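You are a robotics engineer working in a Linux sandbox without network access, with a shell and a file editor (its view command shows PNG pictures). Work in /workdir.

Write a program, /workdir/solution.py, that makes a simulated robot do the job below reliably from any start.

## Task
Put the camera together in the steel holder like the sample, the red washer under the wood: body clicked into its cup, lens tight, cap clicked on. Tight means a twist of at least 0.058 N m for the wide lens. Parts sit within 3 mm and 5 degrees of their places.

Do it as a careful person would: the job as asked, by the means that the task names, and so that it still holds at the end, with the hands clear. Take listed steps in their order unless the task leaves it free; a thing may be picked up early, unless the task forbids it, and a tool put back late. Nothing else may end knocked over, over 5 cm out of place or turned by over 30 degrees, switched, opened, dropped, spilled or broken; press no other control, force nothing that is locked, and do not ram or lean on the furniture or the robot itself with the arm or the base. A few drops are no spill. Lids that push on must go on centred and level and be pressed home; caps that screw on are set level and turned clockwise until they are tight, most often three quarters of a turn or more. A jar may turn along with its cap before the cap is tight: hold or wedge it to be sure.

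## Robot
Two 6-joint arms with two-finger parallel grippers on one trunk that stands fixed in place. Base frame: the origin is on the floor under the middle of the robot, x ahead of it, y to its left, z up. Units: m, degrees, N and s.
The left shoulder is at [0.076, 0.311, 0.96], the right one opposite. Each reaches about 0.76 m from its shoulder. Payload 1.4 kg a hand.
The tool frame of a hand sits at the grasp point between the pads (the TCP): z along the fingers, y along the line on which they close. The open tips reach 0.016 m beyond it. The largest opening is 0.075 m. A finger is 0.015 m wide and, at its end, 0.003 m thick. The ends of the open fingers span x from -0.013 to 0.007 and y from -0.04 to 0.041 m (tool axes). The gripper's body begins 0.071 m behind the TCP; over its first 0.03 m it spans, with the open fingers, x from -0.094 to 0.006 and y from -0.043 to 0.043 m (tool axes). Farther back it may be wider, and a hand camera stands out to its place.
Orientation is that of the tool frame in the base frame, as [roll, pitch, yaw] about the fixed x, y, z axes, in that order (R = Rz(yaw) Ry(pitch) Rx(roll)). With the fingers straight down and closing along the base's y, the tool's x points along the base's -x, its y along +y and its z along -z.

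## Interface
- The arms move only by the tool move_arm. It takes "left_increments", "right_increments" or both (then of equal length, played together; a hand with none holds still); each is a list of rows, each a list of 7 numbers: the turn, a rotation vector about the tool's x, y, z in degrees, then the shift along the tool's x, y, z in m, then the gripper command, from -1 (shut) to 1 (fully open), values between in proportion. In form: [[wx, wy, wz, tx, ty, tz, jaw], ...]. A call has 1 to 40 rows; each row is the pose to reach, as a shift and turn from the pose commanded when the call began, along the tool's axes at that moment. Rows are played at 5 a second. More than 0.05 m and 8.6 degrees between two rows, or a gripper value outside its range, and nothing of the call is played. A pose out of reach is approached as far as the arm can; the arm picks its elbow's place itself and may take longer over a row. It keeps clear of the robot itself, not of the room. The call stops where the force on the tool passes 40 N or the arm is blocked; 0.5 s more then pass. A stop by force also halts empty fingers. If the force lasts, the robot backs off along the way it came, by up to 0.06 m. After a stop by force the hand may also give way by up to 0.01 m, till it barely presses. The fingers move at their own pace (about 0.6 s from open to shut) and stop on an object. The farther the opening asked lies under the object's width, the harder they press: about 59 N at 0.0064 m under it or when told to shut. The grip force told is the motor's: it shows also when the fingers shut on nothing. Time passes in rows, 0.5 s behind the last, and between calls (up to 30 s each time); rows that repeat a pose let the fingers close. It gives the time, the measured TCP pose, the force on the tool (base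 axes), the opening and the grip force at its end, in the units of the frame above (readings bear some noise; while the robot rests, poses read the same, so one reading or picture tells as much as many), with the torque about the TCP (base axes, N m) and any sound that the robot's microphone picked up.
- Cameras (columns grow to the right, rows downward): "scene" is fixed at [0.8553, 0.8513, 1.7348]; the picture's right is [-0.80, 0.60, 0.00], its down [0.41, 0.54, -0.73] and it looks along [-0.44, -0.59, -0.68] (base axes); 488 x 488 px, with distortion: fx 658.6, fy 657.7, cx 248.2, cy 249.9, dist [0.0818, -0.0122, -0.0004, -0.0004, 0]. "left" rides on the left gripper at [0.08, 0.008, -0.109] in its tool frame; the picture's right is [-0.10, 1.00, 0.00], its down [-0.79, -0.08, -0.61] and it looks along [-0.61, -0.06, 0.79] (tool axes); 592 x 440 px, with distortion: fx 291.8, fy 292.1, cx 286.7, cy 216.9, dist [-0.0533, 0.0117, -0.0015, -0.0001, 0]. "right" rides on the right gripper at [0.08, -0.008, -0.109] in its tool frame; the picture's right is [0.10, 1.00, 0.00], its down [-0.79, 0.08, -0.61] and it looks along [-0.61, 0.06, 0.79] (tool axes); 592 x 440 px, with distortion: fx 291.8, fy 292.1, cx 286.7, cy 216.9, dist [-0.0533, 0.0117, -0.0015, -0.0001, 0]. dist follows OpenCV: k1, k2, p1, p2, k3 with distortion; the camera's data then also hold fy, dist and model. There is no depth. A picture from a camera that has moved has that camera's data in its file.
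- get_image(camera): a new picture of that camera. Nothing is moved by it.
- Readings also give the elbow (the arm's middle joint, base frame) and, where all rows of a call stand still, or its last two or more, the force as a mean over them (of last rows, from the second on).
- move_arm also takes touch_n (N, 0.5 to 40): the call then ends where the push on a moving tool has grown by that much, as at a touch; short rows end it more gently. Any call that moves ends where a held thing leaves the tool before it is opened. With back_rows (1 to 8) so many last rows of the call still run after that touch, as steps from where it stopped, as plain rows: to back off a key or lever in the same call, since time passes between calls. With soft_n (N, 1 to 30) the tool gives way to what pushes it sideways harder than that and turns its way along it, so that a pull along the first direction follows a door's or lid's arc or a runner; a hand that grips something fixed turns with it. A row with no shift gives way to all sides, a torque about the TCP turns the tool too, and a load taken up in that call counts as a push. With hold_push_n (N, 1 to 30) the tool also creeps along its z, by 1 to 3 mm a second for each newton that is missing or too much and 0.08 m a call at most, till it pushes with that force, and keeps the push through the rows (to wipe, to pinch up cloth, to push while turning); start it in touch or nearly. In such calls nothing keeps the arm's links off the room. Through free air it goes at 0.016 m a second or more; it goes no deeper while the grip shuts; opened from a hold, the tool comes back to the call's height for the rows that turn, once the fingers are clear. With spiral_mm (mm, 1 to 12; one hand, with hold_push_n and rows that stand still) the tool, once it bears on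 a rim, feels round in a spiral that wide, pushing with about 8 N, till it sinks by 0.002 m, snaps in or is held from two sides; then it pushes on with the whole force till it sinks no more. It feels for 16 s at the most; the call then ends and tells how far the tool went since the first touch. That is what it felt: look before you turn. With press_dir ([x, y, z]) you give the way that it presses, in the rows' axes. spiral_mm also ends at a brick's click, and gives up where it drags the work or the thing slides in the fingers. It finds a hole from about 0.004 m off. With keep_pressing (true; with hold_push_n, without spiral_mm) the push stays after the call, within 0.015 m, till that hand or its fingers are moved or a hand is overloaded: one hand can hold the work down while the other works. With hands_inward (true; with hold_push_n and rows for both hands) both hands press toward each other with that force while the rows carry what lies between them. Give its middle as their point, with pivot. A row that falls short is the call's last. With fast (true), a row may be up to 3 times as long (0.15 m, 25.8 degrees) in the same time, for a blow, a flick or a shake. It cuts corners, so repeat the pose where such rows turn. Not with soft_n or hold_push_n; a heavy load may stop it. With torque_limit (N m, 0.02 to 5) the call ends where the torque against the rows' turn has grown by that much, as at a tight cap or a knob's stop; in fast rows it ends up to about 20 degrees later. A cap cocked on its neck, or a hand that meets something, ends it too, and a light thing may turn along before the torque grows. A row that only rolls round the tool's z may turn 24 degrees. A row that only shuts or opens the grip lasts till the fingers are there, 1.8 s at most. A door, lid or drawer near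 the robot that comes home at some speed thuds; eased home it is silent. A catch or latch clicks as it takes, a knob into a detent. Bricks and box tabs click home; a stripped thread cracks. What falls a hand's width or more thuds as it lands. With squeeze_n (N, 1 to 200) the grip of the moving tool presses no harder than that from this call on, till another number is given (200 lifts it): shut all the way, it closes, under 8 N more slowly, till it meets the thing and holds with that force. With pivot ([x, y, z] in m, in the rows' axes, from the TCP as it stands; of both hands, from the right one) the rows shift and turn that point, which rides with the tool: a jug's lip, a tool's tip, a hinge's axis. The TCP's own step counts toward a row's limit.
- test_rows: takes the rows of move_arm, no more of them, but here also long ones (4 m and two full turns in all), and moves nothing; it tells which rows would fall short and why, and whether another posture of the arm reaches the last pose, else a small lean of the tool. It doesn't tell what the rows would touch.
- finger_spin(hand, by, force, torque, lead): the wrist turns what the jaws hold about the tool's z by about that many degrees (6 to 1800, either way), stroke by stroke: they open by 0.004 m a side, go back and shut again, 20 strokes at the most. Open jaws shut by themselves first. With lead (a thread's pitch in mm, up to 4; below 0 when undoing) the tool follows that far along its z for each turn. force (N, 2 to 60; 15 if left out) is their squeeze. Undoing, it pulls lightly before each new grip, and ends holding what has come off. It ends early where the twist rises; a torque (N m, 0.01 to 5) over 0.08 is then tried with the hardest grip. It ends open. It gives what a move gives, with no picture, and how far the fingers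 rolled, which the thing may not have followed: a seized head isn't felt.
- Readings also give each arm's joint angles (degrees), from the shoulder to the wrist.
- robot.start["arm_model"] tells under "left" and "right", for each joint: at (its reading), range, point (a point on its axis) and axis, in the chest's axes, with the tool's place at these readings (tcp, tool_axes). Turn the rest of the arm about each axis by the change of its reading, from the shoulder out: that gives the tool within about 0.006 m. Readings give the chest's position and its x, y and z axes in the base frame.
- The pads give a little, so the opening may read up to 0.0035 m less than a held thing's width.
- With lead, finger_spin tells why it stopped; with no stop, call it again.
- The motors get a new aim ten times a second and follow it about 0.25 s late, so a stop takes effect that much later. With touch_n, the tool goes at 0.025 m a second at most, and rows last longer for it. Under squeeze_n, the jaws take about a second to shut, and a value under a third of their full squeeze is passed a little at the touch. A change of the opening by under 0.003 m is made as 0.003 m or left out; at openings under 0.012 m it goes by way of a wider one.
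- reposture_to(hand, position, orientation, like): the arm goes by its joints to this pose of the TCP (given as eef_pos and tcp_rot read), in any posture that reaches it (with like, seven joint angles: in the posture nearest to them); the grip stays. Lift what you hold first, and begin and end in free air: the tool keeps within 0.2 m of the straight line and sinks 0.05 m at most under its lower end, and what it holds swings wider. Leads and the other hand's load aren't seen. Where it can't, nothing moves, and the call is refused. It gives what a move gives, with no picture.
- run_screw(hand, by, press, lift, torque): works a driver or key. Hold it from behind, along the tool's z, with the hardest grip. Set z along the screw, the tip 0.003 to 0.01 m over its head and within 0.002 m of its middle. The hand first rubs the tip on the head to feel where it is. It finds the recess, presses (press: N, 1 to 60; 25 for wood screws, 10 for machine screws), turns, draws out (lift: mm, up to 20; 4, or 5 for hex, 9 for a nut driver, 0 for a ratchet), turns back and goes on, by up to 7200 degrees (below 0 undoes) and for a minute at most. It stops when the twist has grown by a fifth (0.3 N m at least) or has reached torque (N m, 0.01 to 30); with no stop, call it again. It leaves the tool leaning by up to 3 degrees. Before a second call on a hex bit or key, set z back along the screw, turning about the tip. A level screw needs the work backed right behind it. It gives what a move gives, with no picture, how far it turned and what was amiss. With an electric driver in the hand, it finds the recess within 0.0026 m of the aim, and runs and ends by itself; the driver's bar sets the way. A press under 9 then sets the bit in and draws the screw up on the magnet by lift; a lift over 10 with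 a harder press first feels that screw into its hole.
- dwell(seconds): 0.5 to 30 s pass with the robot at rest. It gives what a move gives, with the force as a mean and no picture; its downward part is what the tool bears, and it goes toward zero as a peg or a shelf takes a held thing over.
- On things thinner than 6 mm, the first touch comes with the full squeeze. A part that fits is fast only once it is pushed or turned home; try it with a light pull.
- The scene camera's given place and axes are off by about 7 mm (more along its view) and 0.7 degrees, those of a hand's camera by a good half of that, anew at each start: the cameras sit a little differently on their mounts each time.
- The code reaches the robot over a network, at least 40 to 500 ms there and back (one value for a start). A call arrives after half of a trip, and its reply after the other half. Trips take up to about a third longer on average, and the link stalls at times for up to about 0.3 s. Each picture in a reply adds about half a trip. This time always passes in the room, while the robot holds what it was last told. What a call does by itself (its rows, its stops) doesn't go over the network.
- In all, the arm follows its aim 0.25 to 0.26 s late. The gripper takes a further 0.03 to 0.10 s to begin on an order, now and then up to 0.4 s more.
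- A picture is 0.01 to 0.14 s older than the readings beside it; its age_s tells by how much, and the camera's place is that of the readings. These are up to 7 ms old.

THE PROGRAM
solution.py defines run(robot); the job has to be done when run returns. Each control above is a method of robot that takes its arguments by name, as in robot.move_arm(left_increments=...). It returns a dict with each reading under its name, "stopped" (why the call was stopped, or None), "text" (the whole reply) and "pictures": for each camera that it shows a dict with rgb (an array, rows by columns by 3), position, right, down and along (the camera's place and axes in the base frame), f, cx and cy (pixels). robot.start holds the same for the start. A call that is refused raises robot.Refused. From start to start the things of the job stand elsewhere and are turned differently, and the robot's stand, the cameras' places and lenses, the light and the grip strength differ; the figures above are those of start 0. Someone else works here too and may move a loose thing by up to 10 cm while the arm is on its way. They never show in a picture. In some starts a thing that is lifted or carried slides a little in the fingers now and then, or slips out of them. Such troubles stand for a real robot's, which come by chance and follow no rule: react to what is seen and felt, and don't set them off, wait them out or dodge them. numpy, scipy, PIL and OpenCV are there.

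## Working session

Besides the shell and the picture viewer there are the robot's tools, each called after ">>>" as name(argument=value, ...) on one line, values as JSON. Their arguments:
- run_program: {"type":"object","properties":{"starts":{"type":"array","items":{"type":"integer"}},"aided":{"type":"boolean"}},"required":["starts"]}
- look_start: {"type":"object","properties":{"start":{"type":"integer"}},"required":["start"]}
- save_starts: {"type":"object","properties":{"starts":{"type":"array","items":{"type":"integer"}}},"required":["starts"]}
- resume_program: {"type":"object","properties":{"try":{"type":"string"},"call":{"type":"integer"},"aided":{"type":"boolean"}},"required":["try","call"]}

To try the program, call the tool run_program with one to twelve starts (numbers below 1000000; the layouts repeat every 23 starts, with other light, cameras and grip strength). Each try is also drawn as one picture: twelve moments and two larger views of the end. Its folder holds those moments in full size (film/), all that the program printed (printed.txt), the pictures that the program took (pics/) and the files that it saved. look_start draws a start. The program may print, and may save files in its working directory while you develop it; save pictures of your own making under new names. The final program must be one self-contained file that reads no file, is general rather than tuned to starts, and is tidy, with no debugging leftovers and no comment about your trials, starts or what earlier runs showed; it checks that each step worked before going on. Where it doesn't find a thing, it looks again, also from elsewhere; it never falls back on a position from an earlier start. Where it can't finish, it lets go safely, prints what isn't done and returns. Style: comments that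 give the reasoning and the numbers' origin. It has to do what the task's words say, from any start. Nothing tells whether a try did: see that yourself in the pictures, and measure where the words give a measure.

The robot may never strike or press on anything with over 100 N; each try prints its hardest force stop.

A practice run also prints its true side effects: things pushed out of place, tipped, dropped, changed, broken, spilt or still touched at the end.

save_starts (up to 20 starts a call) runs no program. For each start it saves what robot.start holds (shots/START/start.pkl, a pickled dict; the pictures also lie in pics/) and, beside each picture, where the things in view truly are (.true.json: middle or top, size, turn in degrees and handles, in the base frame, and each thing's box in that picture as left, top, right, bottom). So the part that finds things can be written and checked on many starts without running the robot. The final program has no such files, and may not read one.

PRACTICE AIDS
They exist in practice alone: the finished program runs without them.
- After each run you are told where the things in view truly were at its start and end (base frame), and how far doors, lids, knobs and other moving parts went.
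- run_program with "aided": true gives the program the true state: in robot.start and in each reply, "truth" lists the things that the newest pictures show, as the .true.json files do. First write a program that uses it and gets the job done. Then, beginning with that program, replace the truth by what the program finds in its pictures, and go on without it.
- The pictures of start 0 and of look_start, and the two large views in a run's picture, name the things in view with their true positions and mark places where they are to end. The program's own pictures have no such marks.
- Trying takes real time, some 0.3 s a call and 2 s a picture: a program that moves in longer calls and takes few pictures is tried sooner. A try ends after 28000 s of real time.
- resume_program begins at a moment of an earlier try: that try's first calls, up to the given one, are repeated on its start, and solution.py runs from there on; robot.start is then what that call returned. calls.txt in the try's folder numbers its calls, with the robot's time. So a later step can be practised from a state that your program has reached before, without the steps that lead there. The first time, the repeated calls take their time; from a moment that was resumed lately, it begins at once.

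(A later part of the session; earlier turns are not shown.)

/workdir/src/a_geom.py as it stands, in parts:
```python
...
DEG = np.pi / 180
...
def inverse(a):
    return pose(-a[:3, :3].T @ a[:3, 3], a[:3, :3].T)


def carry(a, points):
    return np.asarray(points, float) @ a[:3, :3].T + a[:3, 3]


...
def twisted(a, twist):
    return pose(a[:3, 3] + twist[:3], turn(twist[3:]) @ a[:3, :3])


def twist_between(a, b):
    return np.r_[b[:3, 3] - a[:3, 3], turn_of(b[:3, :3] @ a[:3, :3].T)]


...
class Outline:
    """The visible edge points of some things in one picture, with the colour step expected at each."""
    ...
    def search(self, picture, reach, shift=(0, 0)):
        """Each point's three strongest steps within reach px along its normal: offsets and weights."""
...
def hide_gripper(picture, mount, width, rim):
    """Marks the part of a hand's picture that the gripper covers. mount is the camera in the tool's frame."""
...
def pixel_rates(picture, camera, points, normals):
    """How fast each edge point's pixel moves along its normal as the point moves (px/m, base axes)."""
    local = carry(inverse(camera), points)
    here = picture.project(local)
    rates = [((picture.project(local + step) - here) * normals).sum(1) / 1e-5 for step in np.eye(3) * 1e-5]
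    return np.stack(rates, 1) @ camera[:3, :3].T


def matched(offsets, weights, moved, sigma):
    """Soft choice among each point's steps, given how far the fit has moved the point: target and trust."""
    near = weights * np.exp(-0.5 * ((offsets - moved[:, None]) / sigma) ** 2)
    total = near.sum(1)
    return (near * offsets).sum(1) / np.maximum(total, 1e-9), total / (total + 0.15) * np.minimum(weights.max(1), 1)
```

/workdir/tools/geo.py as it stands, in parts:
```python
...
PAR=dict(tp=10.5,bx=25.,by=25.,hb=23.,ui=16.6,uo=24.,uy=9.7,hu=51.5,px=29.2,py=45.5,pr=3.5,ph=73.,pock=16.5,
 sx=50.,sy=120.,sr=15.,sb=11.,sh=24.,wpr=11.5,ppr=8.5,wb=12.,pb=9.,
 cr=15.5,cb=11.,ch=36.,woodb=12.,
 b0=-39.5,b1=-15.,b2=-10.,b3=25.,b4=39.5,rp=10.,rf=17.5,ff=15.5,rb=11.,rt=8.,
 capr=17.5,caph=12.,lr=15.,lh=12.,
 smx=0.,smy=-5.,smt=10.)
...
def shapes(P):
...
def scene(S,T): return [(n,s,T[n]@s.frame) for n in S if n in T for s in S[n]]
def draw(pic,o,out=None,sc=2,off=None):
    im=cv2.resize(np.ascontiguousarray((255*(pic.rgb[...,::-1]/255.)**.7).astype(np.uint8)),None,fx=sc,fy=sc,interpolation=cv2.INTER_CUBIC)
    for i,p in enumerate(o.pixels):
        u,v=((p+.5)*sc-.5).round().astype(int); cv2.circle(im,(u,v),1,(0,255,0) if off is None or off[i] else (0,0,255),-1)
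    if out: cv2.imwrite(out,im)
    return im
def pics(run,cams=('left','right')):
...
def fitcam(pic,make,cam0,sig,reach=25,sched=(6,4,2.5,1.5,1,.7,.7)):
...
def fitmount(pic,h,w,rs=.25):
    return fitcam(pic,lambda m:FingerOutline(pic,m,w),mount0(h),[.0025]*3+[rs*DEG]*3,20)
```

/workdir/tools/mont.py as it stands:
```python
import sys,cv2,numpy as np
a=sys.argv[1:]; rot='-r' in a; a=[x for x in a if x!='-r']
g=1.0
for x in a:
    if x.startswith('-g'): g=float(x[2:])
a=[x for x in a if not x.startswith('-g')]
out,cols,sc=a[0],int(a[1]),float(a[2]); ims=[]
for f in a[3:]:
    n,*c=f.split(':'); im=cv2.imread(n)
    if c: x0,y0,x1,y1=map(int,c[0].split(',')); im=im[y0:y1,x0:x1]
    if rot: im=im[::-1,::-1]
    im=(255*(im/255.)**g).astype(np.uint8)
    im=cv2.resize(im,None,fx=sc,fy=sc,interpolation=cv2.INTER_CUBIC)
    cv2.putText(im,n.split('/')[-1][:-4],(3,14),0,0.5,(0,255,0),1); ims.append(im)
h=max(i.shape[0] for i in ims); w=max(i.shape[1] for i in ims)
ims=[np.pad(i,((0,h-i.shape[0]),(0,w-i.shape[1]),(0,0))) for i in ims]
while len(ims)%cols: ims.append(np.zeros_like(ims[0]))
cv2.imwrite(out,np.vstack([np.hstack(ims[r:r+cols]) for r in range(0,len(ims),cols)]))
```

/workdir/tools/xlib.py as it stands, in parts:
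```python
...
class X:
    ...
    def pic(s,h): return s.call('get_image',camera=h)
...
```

```bash
cd /workdir; cat tools/t1.py tools/t2.py tools/ba0.py; ls runs/008_start11/pics runs/005_start13/pics runs/007_start5/pics | grep png | tr '\n' ' '; tail -40 solution.py; cat shots/0/pics/000_scene.true.json | head -120
```

```text
from geo import *
V=pics('runs/005_start13')[:9]+pics('runs/007_start5')[:1]
S=shapes(PAR); ims=[]
for v in [V[0],V[4],V[7],V[9]]:
    o=Outline(v['pic'],v['pic'].read,scene(S,v['T']),set(S))
    ims.append(draw(v['pic'],o,sc=1.5)[::-1,::-1])
cv2.imwrite('view/a.png',np.vstack([np.hstack(ims[:2]),np.hstack(ims[2:])]))
from geo import *
E={'left':[],'right':[]}
for i in range(23):
    st=pickle.load(open(f'shots/{i}/start.pkl','rb')); P=st.get('pictures',st)
    s=''
    for h in E:
        pic=Picture(P[h]); sc,m,o,tw,rms=fitmount(pic,h,st[h+'_width'])
        tcp=carry(inverse(m),[0,0,0.005]); e=mount0(h)[:3,:3]@(carry(inverse(mount0(h)),[0,0,.005])-tcp)
        E[h].append(np.r_[e*1000,twist_between(mount0(h),m)[3:]/DEG]); s+=f' {sc:.2f} {rms:.2f} {E[h][-1]}'
    if i<8: print(i,s)
for h in E: print(h,np.mean(E[h],0),np.std(E[h],0))
for v in pics('runs/008_start11')[:20]:
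    h=v['cam']; sc,m,o,tw,rms=fitmount(v['pic'],h,v['read'][h+'_width'])
    print(h,v['read'][h+'_width'],round(sc,2),round(rms,2),carry(inverse(m),[0,0,0.005])*1000,twist_between(mount0(h),m)[3:]/DEG)
import numpy as np,json,cv2
from scipy.optimize import least_squares
from scipy.spatial.transform import Rotation as Rot
names='tp bx by bcx hb ui uo uy hu px py'.split()
x0=np.array([10,27,25,0,20,16.5,24,10,48,29,45.])/1000
def pts(v):
    tp,bx,by,bcx,hb,ui,uo,uy,hu,px,py=v
    A=[((-.042,-.06,tp),(8,228)),((.042,.06,tp),(988,138)),((bcx-bx,-by,hb),(237,215)),((bcx+bx,by,hb),(731,251)),((bcx+bx,by,tp),(724,203)),
    ((bcx-uo,-uy,hu),(301,314)),((bcx-uo,uy,hu),(411,228)),((bcx-ui,uy,hu),(461,261)),((bcx-ui,-uy,hu),(350,343)),((bcx-uo,uy,hb),(414,67)),((bcx-uo,-uy,hb),(310,152)),((bcx-ui,uy,hb),(459,114)),
    ((bcx+ui,-uy,hu),(520,481)),((bcx+ui,uy,hu),(622,417)),((bcx+uo,uy,hu),(655,449)),((bcx+uo,-uy,hu),(548,510)),((bcx+ui,uy,hb),(612,281)),((bcx+uo,uy,hb),(643,311)),((bcx+ui,-uy,hb),(514,345)),
    ((px,py,tp),(860,128)),((px,py,.073),(931,468)),((px,-py,tp),(415,430)),((px,-py,.073),(413,719))]
    B=[((-.042,.06,tp),(1271,106)),((-.042,-.06,tp),(1109,512)),((.042,.06,tp),(1897,425)),((-.042,.06,0),(1290,40)),((.042,.06,0),(1897,367)),
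    ((bcx-bx,by,hb),(1323,412)),((bcx-bx,-by,hb),(1243,541)),((bcx+bx,by,hb),(1668,539)),((bcx+bx,by,tp),(1674,478)),((bcx-bx,by,tp),(1337,345)),
    ((bcx-uo,uy,hu),(1272,650)),((bcx-ui,uy,hu),(1327,660)),((bcx-uo,-uy,hu),(1234,688)),((bcx-ui,-uy,hu),(1285,697)),((bcx-uo,uy,hb),(1305,466)),((bcx-ui,uy,hb),(1360,484)),
    ((bcx+ui,uy,hu),(1560,724)),((bcx+uo,uy,hu),(1598,733)),((bcx+ui,-uy,hu),(1510,752)),((bcx+uo,-uy,hu),(1547,758)),((bcx+ui,uy,hb),(1570,560)),((bcx+uo,uy,hb),(1617,572)),((px,py,tp),(1775,432))]
    return [(np.array([a for a,b in A]),np.array([b for a,b in A])/4+[139.5,-.5]),(np.array([a for a,b in B]),(np.array([b for a,b in B])-[1040,0])/4+[49.5,19.5])]
c=json.load(open('runs/005_start13/pics/005_left.json'))
K=np.array([[c['f'],0,c['cx']],[0,c['fy'],c['cy']],[0,0,1]]); D=np.array(c['dist'],float)
P0=[]
for X,u in pts(x0):
    ok,r,t=cv2.solvePnP(X,u,K,D,flags=cv2.SOLVEPNP_SQPNP); P0+=[*r.ravel(),*t.ravel()]
def res(z):
    out=[]
    for i,(X,u) in enumerate(pts(z[:11])):
        p=z[11+6*i:17+6*i]; out.append((cv2.projectPoints(X,p[:3],p[3:],K,D)[0][:,0]-u).ravel())
    return np.concatenate(out)
s=least_squares(res,np.r_[x0,P0],loss='soft_l1',x_scale='jac')
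print(dict(zip(names,(s.x[:11]*1000).round(1))),res(s.x).std(),np.abs(res(s.x)).max())
R=Rot.from_rotvec(s.x[11:14]).as_matrix(); pos=-R.T@s.x[14:17]+[.505,.01,.758]
print(pos,c['position'],Rot.from_matrix(R.T@np.array([c['right'],c['down'],c['along']])).as_rotvec(degrees=True))
000_left.png 000_right.png 000_scene.png 005_left.png 008_left.png 012_left.png 017_left.png 021_left.png 026_left.png 031_left.png 036_left.png 040_left.png 044_left.png 047_left.png 052_left.png 057_left.png 061_left.png 066_left.png 070_right.png 073_right.png 078_right.png 082_right.png 087_right.png 000_left.png 000_right.png 000_scene.png 005_left.png 008_left.png 012_left.png 015_left.png 018_left.png 022_left.png 025_left.png 029_left.png 032_left.png 035_left.png 039_left.png 042_left.png 046_left.png 049_left.png 052_left.png 056_left.png 059_left.png 063_left.png 066_left.png 069_left.png 073_left.png 080_left.png 083_left.png 086_left.png 089_left.png 090_scene.png 000_left.png 000_right.png 000_scene.png 004_right.png 006_right.png 009_right.png 011_right.png 014_right.png 016_right.png 021_left.png 024_left.png 026_left.png 029_left.png 031_left.png 034_left.png 039_left.png 044_left.png 049_left.png 054_left.png 059_left.png 064_left.png 069_left.png 074_left.png 079_left.png 084_left.png 089_left.png 094_left.png 098_left.png 103_left.png 108_left.png 113_left.png 119_right.png 124_right.png 128_right.png 133_right.png 138_right.png 142_right.png 147_right.png 148_scene.png         p0,R0=s.cmd[h]
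        if p0[2]<0.9: s.joint(h,above(p0,R0),R0,hold=0)
        if p[2]<0.9: s.joint(h,above(p,R),R,hold=0)
        s.joint(h,p,R,hold=2)
        print('pic',len([1 for l in s.log if l[0]=='get_image'])+1,target,dyaw,tilt,dist,p.round(3),s.pose(h)[0])
        return s.pic(h)
    def save(s,name='log.pkl'):
        pickle.dump((s.r.start,s.log),open(name,'wb'))

def run(robot):
    x=X(robot)
    try: body(x,robot)
    finally: x.save()
def body(x,robot):
    T={t['name']:np.array(t['centre']) for t in robot.start['truth']}
    B=T['red washer']+[.055,-.205,0]; H=np.array([B[0]+.06,B[1],0.795])
    for h,sg in (('right',-1),('left',1)):
        x.joint(h,np.array([0.44,sg*0.45,0.89]),Rz(sg*20)@DOWN)
        for j in (1,0.5,0,-0.5,-1,1):
            x.play(h,[x.cmd[h]]*5,jaw=j); print(x.last[h+'_width']); x.pic(h)
        x.joint(h,np.array([0.25,sg*0.45,0.98]),Rz(sg*30)@DOWN)
    L='left'
    x.look(L,H,0,35,0.19,20)
    x.look(L,H,30,35,0.2,18)
    x.look(L,H,-30,35,0.2,18)
    x.look(L,H+[0,0.1,-0.02],0,25,0.2,18)
    for n in ['wide lens','grooved cup','camera body','lens cap','red washer','brass plate']:
        x.look(L,T[n],0,20,0.16,25)
        x.look(L,T[n],20,45,0.15,22)
    x.joint(L,x.cmd[L][0]+[0,0,0.08],x.cmd[L][1])
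    x.joint(L,np.array([0.25,0.45,0.98]),Rz(30)@DOWN)
    L='right'
    x.look(L,T['camera sample'],0,25,0.22,18)
    x.look(L,T['camera sample'],-20,35,0.2,22)
    x.look(L,T['door piece'],0,10,0.18,22)
    x.look(L,T['door piece'],0,40,0.18,20)
    x.look(L,H,0,40,0.2,20)
    x.look(L,H,-30,45,0.2,20)
    x.look(L,T['wide lens'],0,20,0.16,25)
    x.pic('scene')
{"time_s": 0.0, "things": [{"name": "grooved cup", "centre": [0.42, 0.341, 0.766], "size": [0.031, 0.031, 0.036], "yaw": -3.0, "tilt": 90, "foot_top_z": [0.744, 0.787], "box": [263, 393, 289, 421]}, {"name": "red washer", "centre": [0.44, 0.215, 0.767], "size": [0.038, 0.038, 0.004], "yaw": -90.0, "tilt": 0, "foot_top_z": [0.765, 0.769], "box": [214, 357, 234, 374]}, {"name": "door piece", "centre": [0.41, -0.232, 0.775], "size": [0.11, 0.05, 0.035], "yaw": -95.0, "tilt": 0, "foot_top_z": [0.758, 0.793], "box": [99, 206, 142, 252]}, {"name": "brass plate", "centre": [0.535, 0.22, 0.767], "size": [0.046, 0.046, 0.004], "yaw": -90.0, "tilt": 0, "foot_top_z": [0.765, 0.769], "box": [168, 381, 195, 405]}, {"name": "camera body", "centre": [0.395, 0.112, 0.772], "size": [0.035, 0.031, 0.079], "yaw": -109.0, "tilt": 97, "foot_top_z": [0.752, 0.792], "box": [192, 311, 233, 329]}, {"name": "wide lens", "centre": [0.481, 0.032, 0.766], "size": [0.03, 0.03, 0.017], "yaw": -109.0, "tilt": 0, "foot_top_z": [0.758, 0.775], "box": [146, 308, 162, 324]}, {"name": "lens cap", "centre": [0.364, -0.115, 0.762], "size": [0.035, 0.035, 0.012], "yaw": 76.0, "tilt": 23, "foot_top_z": [0.748, 0.776], "box": [157, 247, 174, 260]}, {"name": "white kit board", "centre": [0.495, 0.01, 0.766], "size": [0.6, 0.25, 0.032], "yaw": -90.0, "tilt": 0, "foot_top_z": [0.75, 0.782], "box": [20, 225, 286, 463]}, {"name": "camera sample", "centre": [0.543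, -0.18, 0.788], "size": [0.14, 0.14, 0.06], "yaw": -90.0, "tilt": 0, "foot_top_z": [0.758, 0.818], "box": [31, 237, 122, 306]}, {"name": "camera holder", "centre": [0.555, 0.01, 0.795], "size": [0.12, 0.084, 0.074], "yaw": -90.0, "tilt": 0, "foot_top_z": [0.758, 0.832], "box": [80, 295, 150, 358]}, {"name": "left mouse button", "centre": [0.637, 0.419, 0.763], "handles": [[0.633, 0.424, 0.769]], "moves": "turns", "axis": [-0.86, -0.51, 0.0], "pivot": [0.656, 0.41, 0.77], "now": -0.0, "shut_open": [0.0, 2.0]}]}
```

View /workdir/start0/pics/000_scene.png

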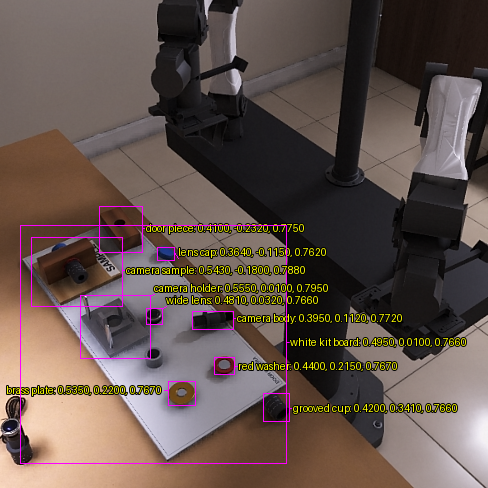

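```bash
cd /workdir; P=runs/008_start11/pics; python3 tools/mont.py view/a.png 3 1 -r -g0.7 $P/039_left.png $P/044_left.png $P/054_left.png $P/059_left.png $P/069_left.png $P/079_left.png $P/089_left.png $P/119_right.png $P/128_right.png
```

```text
(no output)
```

View /workdir/view/a.png

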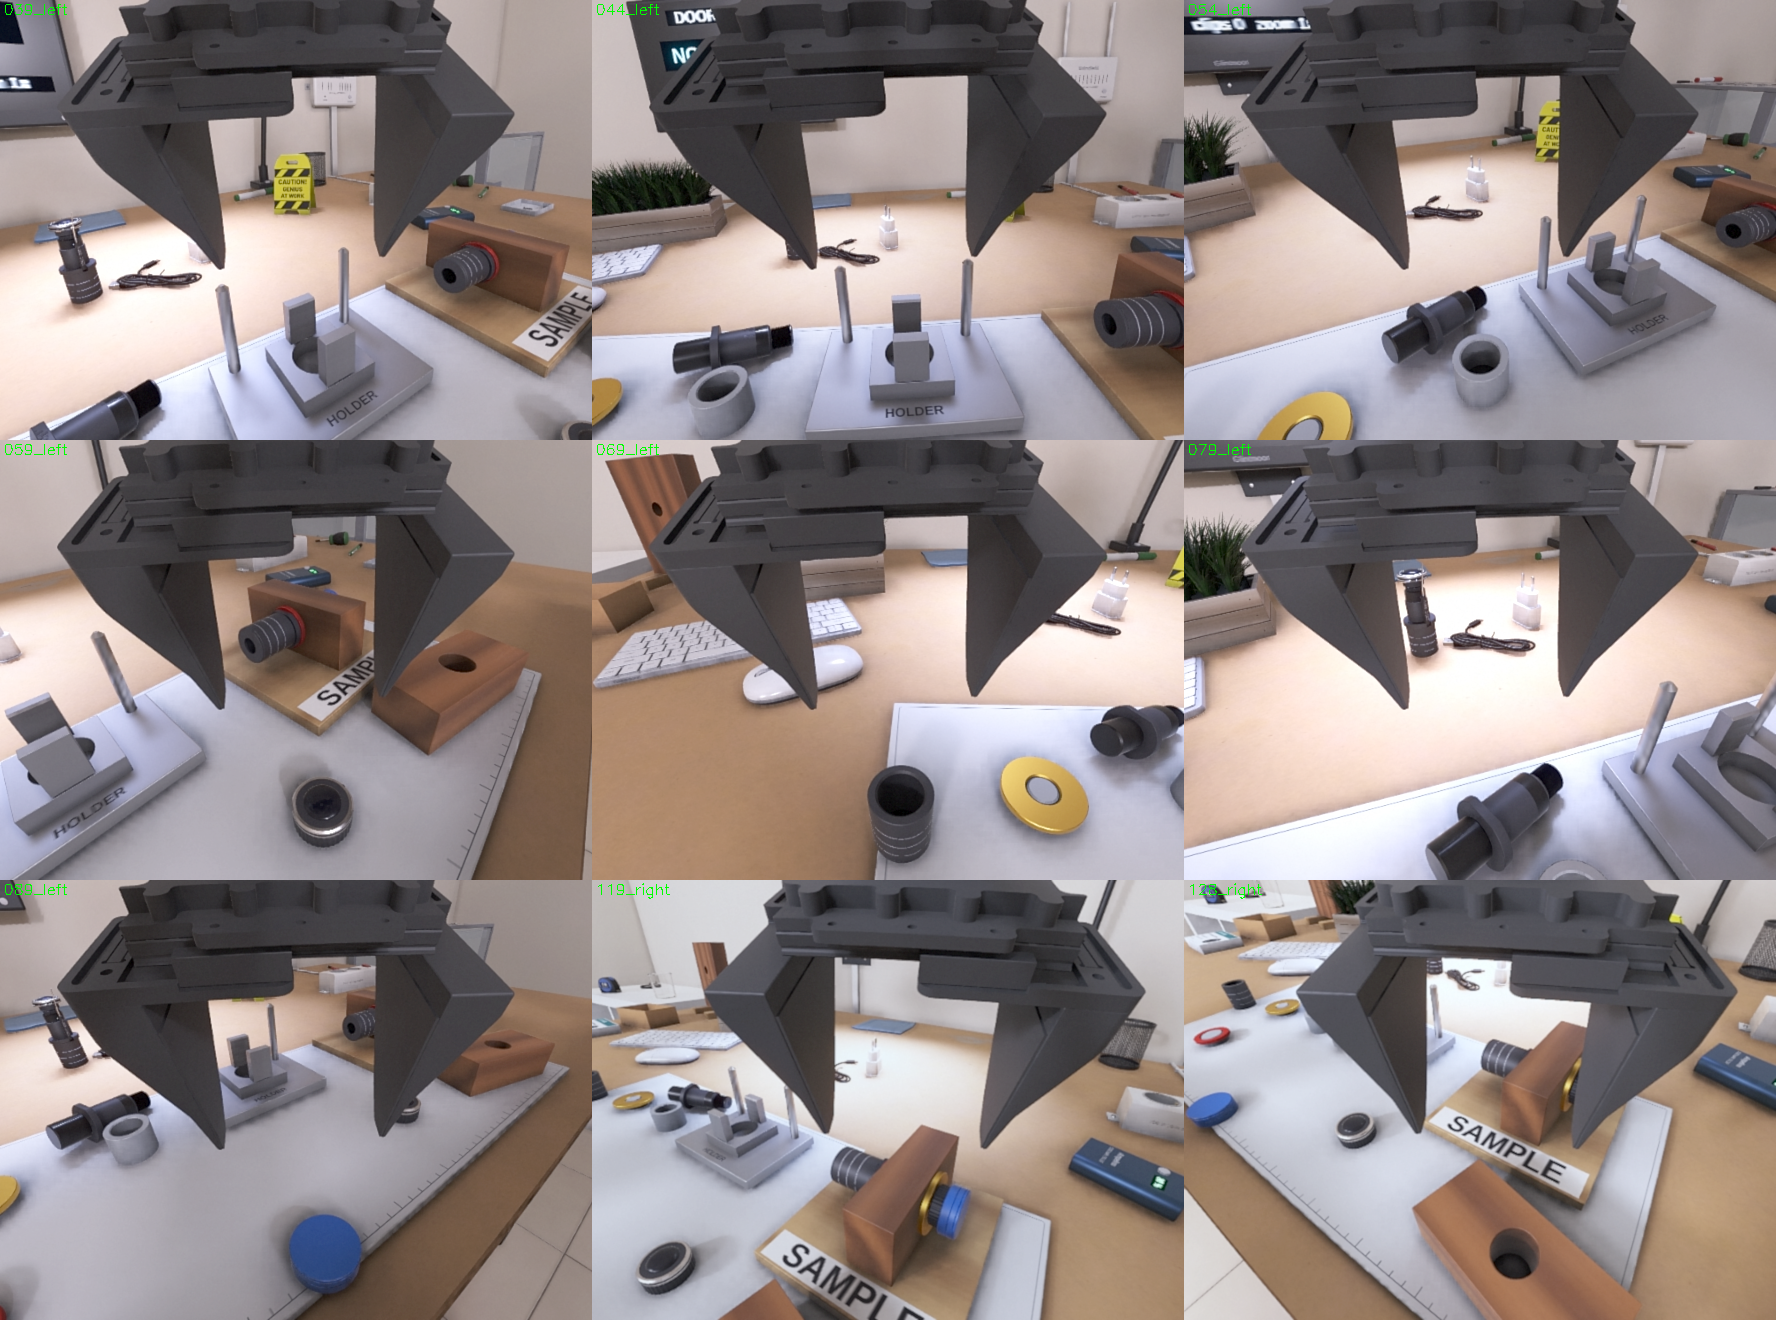

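```bash
cd /workdir; cat > tools/fit1.py <<'EOF'
from geo import *
import time
PAR['sy']=105.
V=[]
for r,sel in (('runs/005_start13',slice(0,9)),('runs/007_start5',slice(None)),('runs/008_start11',slice(12,None))):
    for v in pics(r)[sel]: v['run']=r; V.append(v)
S=shapes(PAR)
for v in V:
    h=v['cam']; pic=v['pic']; w=v['read'][h+'_width']
    sc,m,o,tw,rms=fitmount(pic,h,w); v['mount']=m
    hide_gripper(pic,m,w,3)
    t=time.time()
    sc,cam,o,tw,rms=fitcam(pic,lambda c:Outline(pic,c,scene(S,v['T']),set(S)),pic.read,[.012]*3+[3*DEG]*3,40,sched=(8,8,6,4,2.5,1.5,1,.7,.7))
    v['fit']=cam; e=twist_between(pic.read,cam)
    print(v['run'][5:8],v['i'],h,len(tw),round(sc,2),round(rms,2),e[:3]*1000,e[3:]/DEG,round(time.time()-t,1))
    draw(pic,o,f"view/f_{v['run'][5:8]}_{v['i']:03d}.png",off=tw>0.5)
pickle.dump(V,open('view/V.pkl','wb'))
EOF
python3 tools/fit1.py
```

```text
005 4 left 966 0.61 0.63 [-3.7   9.89  8.32] [0.57 0.99 0.25] 0.4
005 7 left 775 0.55 0.71 [-6.9   5.25  7.56] [ 0.09  0.5  -0.27] 0.3
005 10 left 871 0.6 0.66 [-5.31 12.13  3.99] [0.29 0.88 0.02] 0.4
005 14 left 384 0.32 0.64 [ 8.46  3.34 16.98] [ 2.07  1.99 -0.48] 0.2
005 18 left 650 0.42 0.64 [ 8.28  7.54 10.8 ] [0.43 2.34 0.45] 0.3
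005 22 left 691 0.52 0.66 [ 2.16  4.37 12.92] [0.06 1.45 0.23] 0.3
005 26 left 601 0.51 0.68 [14.61 10.31  7.99] [-0.5   3.6  -0.29] 0.3
005 30 left 984 0.43 0.67 [ 0.77 10.8   9.85] [ 0.57  1.44 -0.56] 0.4
005 34 left 967 0.48 0.76 [ 0.55 12.84  5.35] [0.58 1.32 0.02] 0.4
007 4 left 886 0.63 0.62 [ 2.59 11.18  0.45] [ 1.97  4.71 -1.28] 0.3
007 7 left 895 0.63 0.61 [ 3.7  12.77  0.47] [ 1.97  4.72 -1.23] 0.4
007 10 left 906 0.59 0.61 [ 3.93 13.36  1.52] [ 2.04  4.85 -1.01] 0.4
007 13 left 916 0.56 0.63 [ 3.99 13.18  1.97] [ 2.11  4.87 -0.95] 0.4
007 16 left 924 0.55 0.65 [ 4.52 12.91  2.12] [ 2.11  4.83 -0.87] 0.4
007 19 left 924 0.57 0.64 [ 3.01 10.99  1.41] [ 2.19  4.85 -0.96] 0.4
007 22 left 922 0.59 0.64 [ 3.02 10.45  1.22] [ 2.19  4.92 -1.13] 0.4
007 25 left 924 0.59 0.62 [ 3.29 10.65  0.88] [ 2.11  4.95 -1.23] 0.4
007 28 left 918 0.59 0.6 [ 2.69 10.79 -0.05] [ 2.01  4.92 -1.21] 0.4
007 31 left 913 0.6 0.63 [ 2.83 10.97 -0.22] [ 1.96  4.95 -1.32] 0.3
007 34 left 886 0.62 0.6 [ 1.79 10.74 -0.76] [ 1.99  4.98 -1.28] 0.3
007 37 left 851 0.65 0.59 [-0.43 10.13 -1.62] [ 1.93  4.58 -1.  ] 0.4
007 40 left 827 0.66 0.59 [-0.54 10.73 -1.44] [ 1.91  4.59 -1.14] 0.3
007 43 left 852 0.67 0.59 [ 0.07 12.37 -1.45] [ 1.86  4.57 -0.82] 0.4
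007 46 left 871 0.63 0.61 [ 2.96 13.74  0.17] [ 1.89  4.94 -1.15] 0.3
007 49 left 878 0.63 0.59 [ 3.9  14.17  0.71] [ 1.91  4.94 -1.3 ] 0.3
007 52 left 879 0.63 0.6 [ 3.65 13.84  1.12] [ 2.    4.85 -1.24] 0.3
007 55 left 888 0.61 0.61 [ 3.31 13.48  0.84] [ 1.99  4.74 -1.11] 0.3
007 58 left 906 0.6 0.61 [ 3.75 12.98  0.97] [ 2.03  4.75 -1.03] 0.4
007 61 left 920 0.58 0.63 [ 4.35 13.35  1.47] [ 2.12  4.83 -1.05] 0.4
007 64 left 924 0.55 0.65 [ 4.61 13.09  2.33] [ 2.1   4.89 -0.92] 0.4
007 69 left 928 0.54 0.63 [ 3.79 11.21  0.71] [ 1.91  4.91 -1.  ] 0.4
007 71 left 833 0.66 0.59 [ 0.79 12.78  0.23] [ 2.12  4.71 -1.12] 0.3
007 73 left 777 0.69 0.61 [ 1.21 12.16  0.32] [ 2.16  4.73 -1.27] 0.3
007 75 left 899 0.59 0.6 [ 3.41 12.35  0.75] [ 2.09  5.02 -1.28] 0.3
008 31 left 985 0.6 0.58 [-0.26 -0.79  2.06] [0.21 1.23 1.2 ] 0.4
008 35 left 875 0.57 0.63 [ 2.65 -0.52 -0.44] [0.13 0.14 1.21] 0.3
008 39 left 979 0.61 0.57 [-5.04 -3.2   1.61] [0.41 1.51 1.62] 0.4
008 43 left 996 0.55 0.63 [ 1.68 -2.31  0.13] [-0.31  0.72  0.78] 0.4
008 47 left 877 0.59 0.64 [ 0.37 -1.31 -0.89] [0.9  0.77 1.56] 0.4
008 51 left 884 0.6 0.58 [ 2.36  1.53 -0.87] [0.21 0.66 1.06] 0.4
008 55 left 413 0.71 0.58 [ 4.5  -4.48  3.39] [-0.61  1.09  1.74] 0.2
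008 59 left 328 0.72 0.66 [ 3.54 -3.76  2.93] [-0.76  0.18  1.88] 0.2
008 63 left 642 0.51 0.71 [ 4.13 -3.96 -1.39] [-0.13  0.8   1.45] 0.3
008 67 left 597 0.46 0.69 [ 6.08 -4.05  2.12] [0.03 1.33 1.8 ] 0.3
008 71 left 748 0.59 0.57 [ 1.89 -1.91  1.38] [0.68 0.89 1.72] 0.3
008 75 left 964 0.6 0.66 [ 3.13 -0.29  1.48] [0.1  0.73 1.06] 0.4
008 79 left 813 0.66 0.61 [ 2.78 -5.19  1.98] [0.   0.75 1.52] 0.3
008 83 left 690 0.63 0.66 [ 4.08 -1.68  2.35] [-0.67  0.55  1.32] 0.3
008 87 left 659 0.58 0.7 [ 3.1  -6.06  2.37] [-0.06  0.97  1.61] 0.3
008 91 left 577 0.59 0.66 [ 2.67 -1.35  2.07] [-0.85  0.26  0.9 ] 0.3
008 96 right 1052 0.51 0.66 [-0.9  -1.65 -0.68] [-0.27  0.11  1.87] 0.4
008 100 right 703 0.49 0.68 [-8.59  2.77 -5.99] [-0.69 -0.25 -0.1 ] 0.3
008 104 right 840 0.56 0.66 [ 0.95 -2.97 -0.36] [0.43 0.5  1.6 ] 0.3
008 108 right 1023 0.58 0.67 [-0.5  -2.73 -0.81] [-0.83  0.17  2.24] 0.4
008 112 right 974 0.66 0.58 [ 1.68 -7.19 -1.6 ] [-1.29  0.33  1.71] 0.4
008 116 right 882 0.57 0.64 [ 4.28 -7.53 -2.52] [-2.01  1.11  1.91] 0.3
008 120 right 904 0.57 0.6 [ 3.31 -3.92 -0.68] [-0.54  0.9   2.12] 0.3
```

```bash
cd /workdir; python3 tools/mont.py view/a.png 2 0.8 -r view/f_005_004.png view/f_008_043.png view/f_008_063.png view/f_008_096.png
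```

```text
(no output)
```

View /workdir/view/a.png

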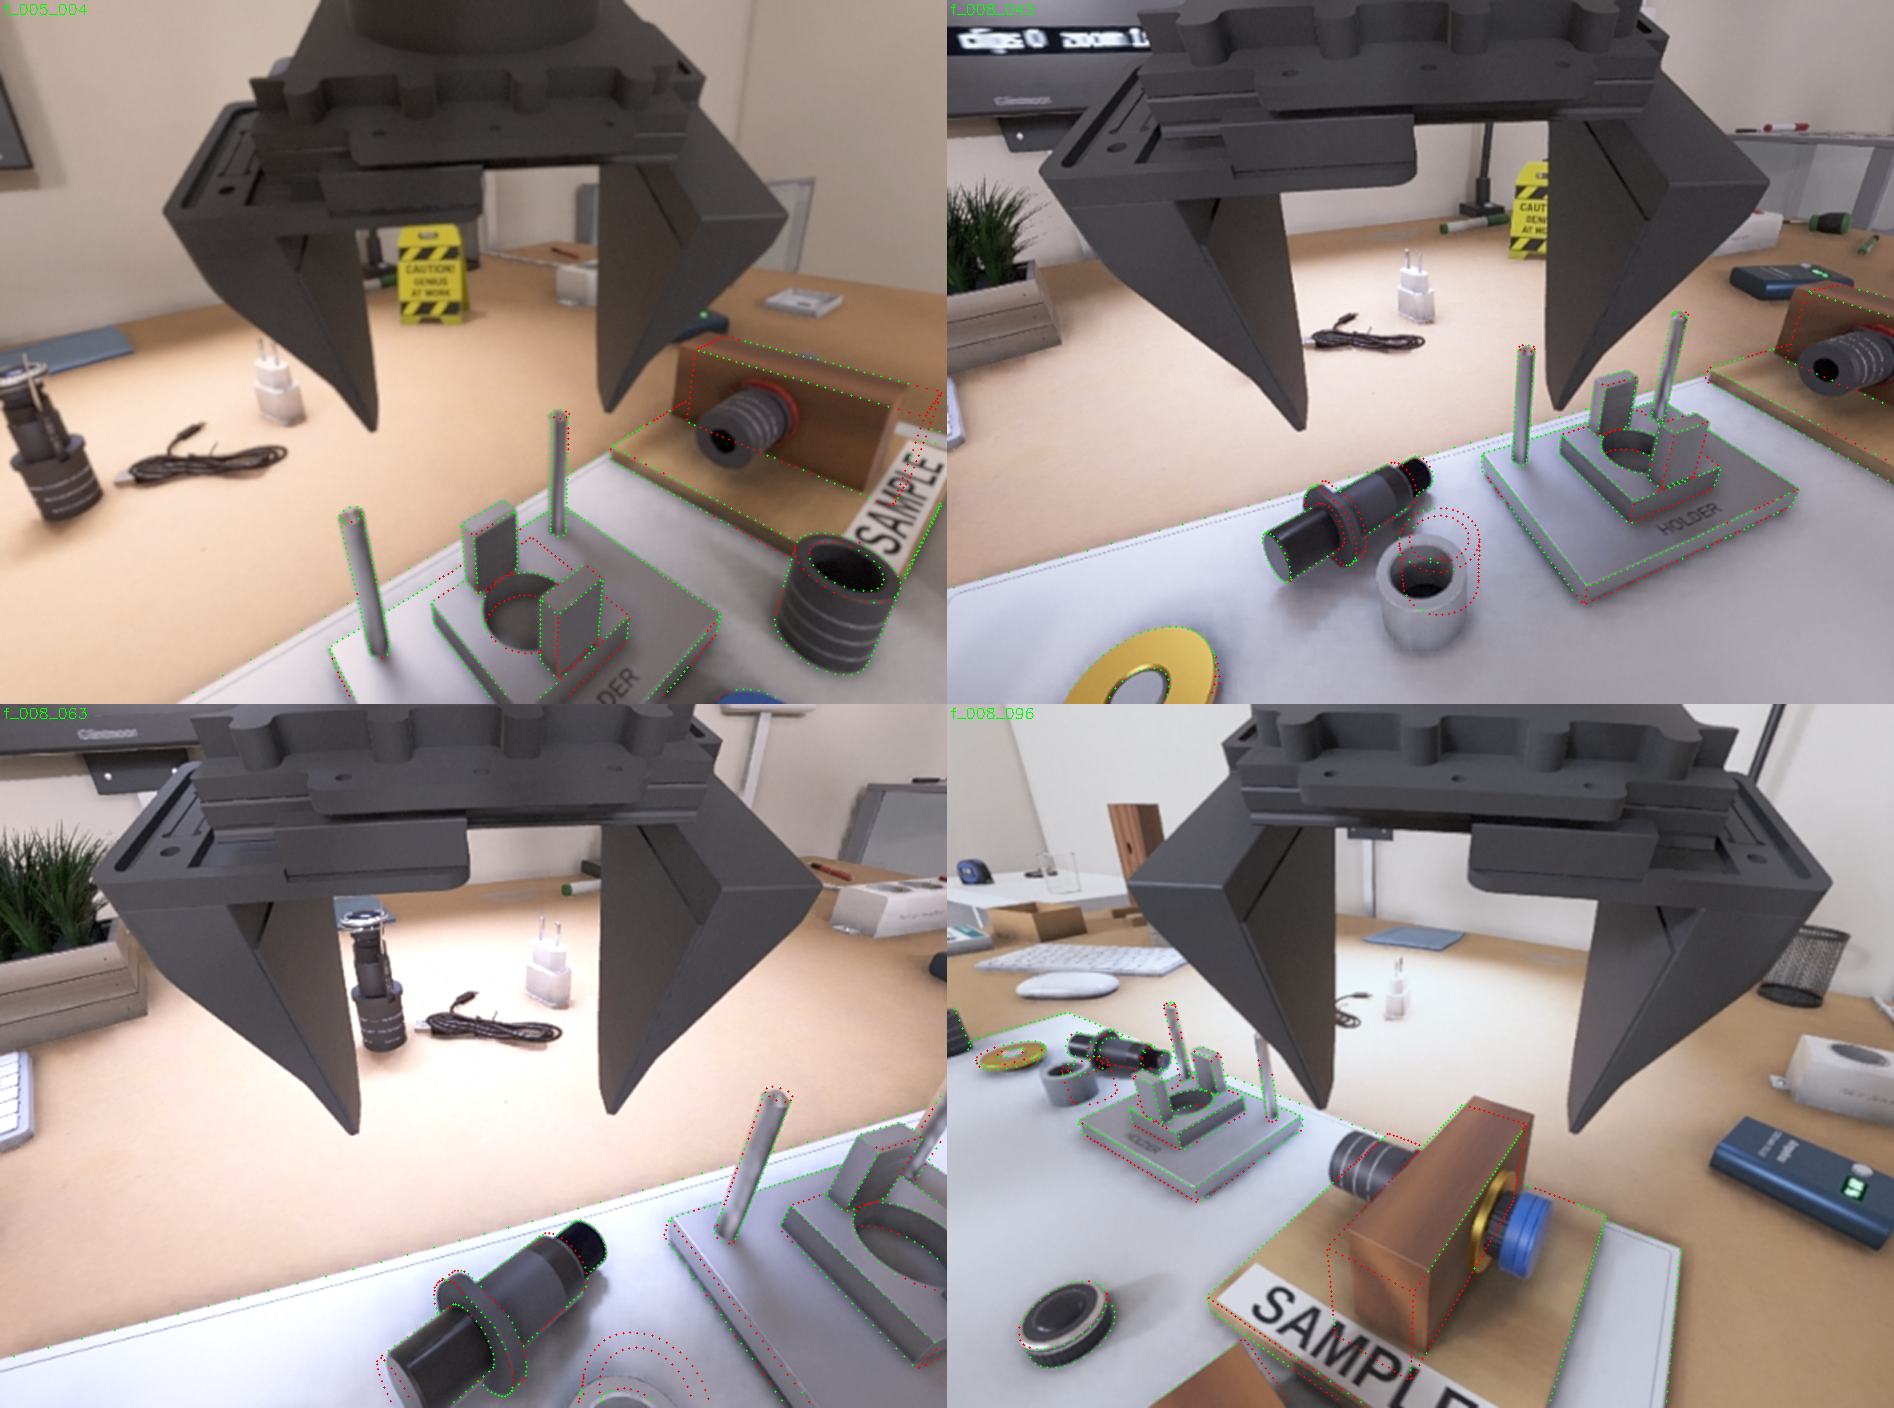

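```bash
cd /workdir; cat > tools/fit2.py <<'EOF'
from geo import *
import geo,scipy.sparse as sp
V=pickle.load(open('view/V.pkl','rb'))
V=[v for i,v in enumerate(V) if not (v['run'].startswith('runs/007') and v['i']>4) and not (v['run'].startswith('runs/005') and v['i'] in(14,))]
P=dict(PAR)
if len(sys.argv)>1: P.update(sx=32.,sy=111.,smx=12.,smy=0.)
keys=[k for k in P if k not in('ppr','wpr')]
def remap(a,b,pts):
    q=pts.copy()
    q[:,2]=b.low[2]+(pts[:,2]-a.low[2])/(a.high[2]-a.low[2])*(b.high[2]-b.low[2])
    if a.r or a.bore:
        r=np.hypot(pts[:,0],pts[:,1])
        inner=np.abs(r-a.bore)<1e-6
        if a.r:
            flat=(np.abs(pts[:,1])>a.high[1]-1e-7)&(a.high[1]<a.r)
            q[:,:2]=pts[:,:2]*b.r/a.r
            q[flat,1]=pts[flat,1]*b.high[1]/a.high[1]
        else: q[:,:2]=pts[:,:2]*b.high[:2]/a.high[:2]
        if a.bore: q[inner,:2]=pts[inner,:2]*b.bore/a.bore
    else: q[:,:2]=pts[:,:2]*b.high[:2]/a.high[:2]
    return q
# object poses per (run,name,rounded pose)
OB={}
for v in V:
    v['key']={}
    for n,T in v['T'].items():
        k=(v['run'],n,tuple(np.round(T[:3,3],3))); v['key'][n]=k; OB.setdefault(k,dict(T0=T,T=T.copy(),i=len(OB)))
nk=len(keys); N=nk+6*len(OB)+6*len(V); P0=dict(P)
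for sg in (4,3,2,1.5,1,.7,.7,.6,.6):
    S=shapes(P); dS=[shapes({**P,k:P[k]+0.01}) for k in keys]
    rows=[]
    for j,v in enumerate(V):
        T={n:OB[k]['T'] for n,k in v['key'].items()}; sc=scene(S,T); pic=v['pic']; cam=v['fit']
        o=Outline(pic,cam,sc,set(S),2.5); off,w=o.search(pic,int(2.5*sg+1))
        g=pixel_rates(pic,cam,o.points,o.normals); J=np.zeros((len(g),N))
        J[:,nk+6*len(OB)+6*j:][:,:6]=-np.c_[g,np.cross(o.points-cam[:3,3],g)]
        for n in set(o.owner):
            m=o.owner==n; i=nk+6*OB[v['key'][n]]['i']; J[m,i:i+6]=np.c_[g[m],np.cross(o.points[m]-T[n][:3,3],g[m])]
        for a,S2 in enumerate(dS):
            sc2=scene(S2,T)
            for i in set(o.source):
                A,B=sc[i],sc2[i]
                if np.allclose(A[2],B[2],atol=1e-9,rtol=0) and (A[1].low==B[1].low).all() and (A[1].high==B[1].high).all() and A[1].bore==B[1].bore: continue
                m=o.source==i
                J[m,a]=((carry(B[2],remap(A[1],B[1],carry(inverse(A[2]),o.points[m])))-o.points[m])*g[m]).sum(1)/0.01
        rows.append((sp.csr_matrix(J),off,w)); v['o']=o
    J=sp.vstack([r[0] for r in rows]).tocsr(); off=np.vstack([r[1] for r in rows]); w=np.vstack([r[2] for r in rows])
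    sig=np.r_[np.full(nk,3.),np.tile([3e-4]*3+[.3*DEG]*3,len(OB)),np.tile([.02]*3+[5*DEG]*3,len(V))]
    for k,ob in OB.items():
        if k[1] in('camera holder','white kit board','camera sample','red washer','brass plate'): sig[nk+6*ob['i']:][:6]=[1e-4]*3+[.02*DEG]*3
    e=np.r_[[P[k]-P0[k] for k in keys],np.concatenate([twist_between(ob['T0'],ob['T']) for ob in OB.values()]),np.zeros(6*len(V))]
    L=np.diag(1/sig**2); mv=np.zeros(J.shape[0])
    for it in range(6):
        t,tw=matched(off,w,mv,sg); H=(J.T@sp.diags(tw)@J).toarray()/sg**2/10+L
        d=np.linalg.solve(H,J.T@(tw*t)/sg**2/10-L@e); mv=J@d
    for a,k in enumerate(keys): P[k]+=d[a]
    for ob in OB.values(): ob['T']=twisted(ob['T'],d[nk+6*ob['i']:][:6])
    for j,v in enumerate(V): v['fit']=twisted(v['fit'],d[nk+6*len(OB)+6*j:][:6])
    print(sg,tw.mean(),np.sqrt((tw*(t-mv)**2).sum()/tw.sum()))
C=np.sqrt(np.diag(np.linalg.inv(H)))
print(', '.join(f'{k}={P[k]:.2f}({C[a]:.2f})' for a,k in enumerate(keys)))
json.dump(P,open('tools/par.json','w'))
a=0
for v,r in zip(V,rows):
    n=len(r[1]); draw(v['pic'],v['o'],f"view/f_{v['run'][5:8]}_{v['i']:03d}.png",off=tw[a:a+n]>0.5,sc=3); a+=n
    v['T']={n:OB[k]['T'] for n,k in v['key'].items()}
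pickle.dump(V,open('view/V2.pkl','wb'))
EOF
time python3 tools/fit2.py 1
```

```text
4 0.7959653777079649 1.454403634182847
3 0.7850796768722774 1.1036357295150092
2 0.759894567163801 0.8402524140598918
1.5 0.7390367856638163 0.7359077518331211
1 0.70057135577872 0.6066277237848301
0.7 0.6600234350871492 0.5130403456918704
0.7 0.6538802868967911 0.5193560519027552
0.6 0.6379889584972902 0.48093142130205735
0.6 0.63838238481306 0.4799748486014206
tp=12.04(0.07), bx=24.98(0.06), by=25.06(0.04), hb=24.37(0.08), ui=16.31(0.07), uo=24.04(0.07), uy=9.86(0.04), hu=52.73(0.10), px=29.85(0.08), py=45.09(0.04), pr=3.57(0.03), ph=72.09(0.15), pock=15.94(0.06), sx=40.15(0.11), sy=115.17(0.10), sr=15.97(0.04), sb=11.17(0.06), sh=23.86(0.10), wb=11.67(0.10), pb=9.05(0.08), cr=15.35(0.04), cb=10.86(0.07), ch=35.24(0.13), woodb=12.20(0.11), b0=-39.26(0.24), b1=-16.40(0.23), b2=-11.53(0.24), b3=23.00(0.25), b4=38.40(0.26), rp=9.86(0.05), rf=17.24(0.07), ff=15.37(0.14), rb=10.99(0.06), rt=8.23(0.08), capr=17.32(0.06), caph=11.41(0.18), lr=14.83(0.07), lh=12.36(0.17), smx=12.19(0.11), smy=-6.49(0.09), smt=9.37(0.08)
real	0m12.210s
user	0m12.045s
sys	0m0.497s
```

```bash
cd /workdir; python3 tools/fit2.py | tail -1; python3 tools/mont.py view/a.png 2 0.9 -r view/f_005_004.png:0,0,1100,750 view/f_008_043.png:100,0,1200,750 view/f_008_063.png:0,0,1100,750 view/f_008_096.png:600,100,1700,850
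```

```text
tp=12.03(0.08), bx=24.98(0.06), by=25.06(0.04), hb=24.36(0.08), ui=16.30(0.07), uo=24.04(0.07), uy=9.86(0.04), hu=52.73(0.10), px=29.86(0.08), py=45.09(0.04), pr=3.57(0.03), ph=72.10(0.15), pock=15.94(0.06), sx=40.16(0.11), sy=115.18(0.10), sr=15.97(0.04), sb=11.17(0.06), sh=23.86(0.10), wb=11.68(0.10), pb=9.02(0.08), cr=15.34(0.04), cb=10.86(0.07), ch=35.25(0.13), woodb=12.21(0.11), b0=-39.29(0.24), b1=-16.44(0.23), b2=-11.57(0.24), b3=22.94(0.25), b4=38.37(0.26), rp=9.86(0.05), rf=17.23(0.07), ff=15.36(0.14), rb=10.99(0.06), rt=8.23(0.08), capr=17.32(0.06), caph=11.41(0.18), lr=14.83(0.07), lh=12.36(0.17), smx=12.19(0.11), smy=-6.50(0.09), smt=9.37(0.08)
```

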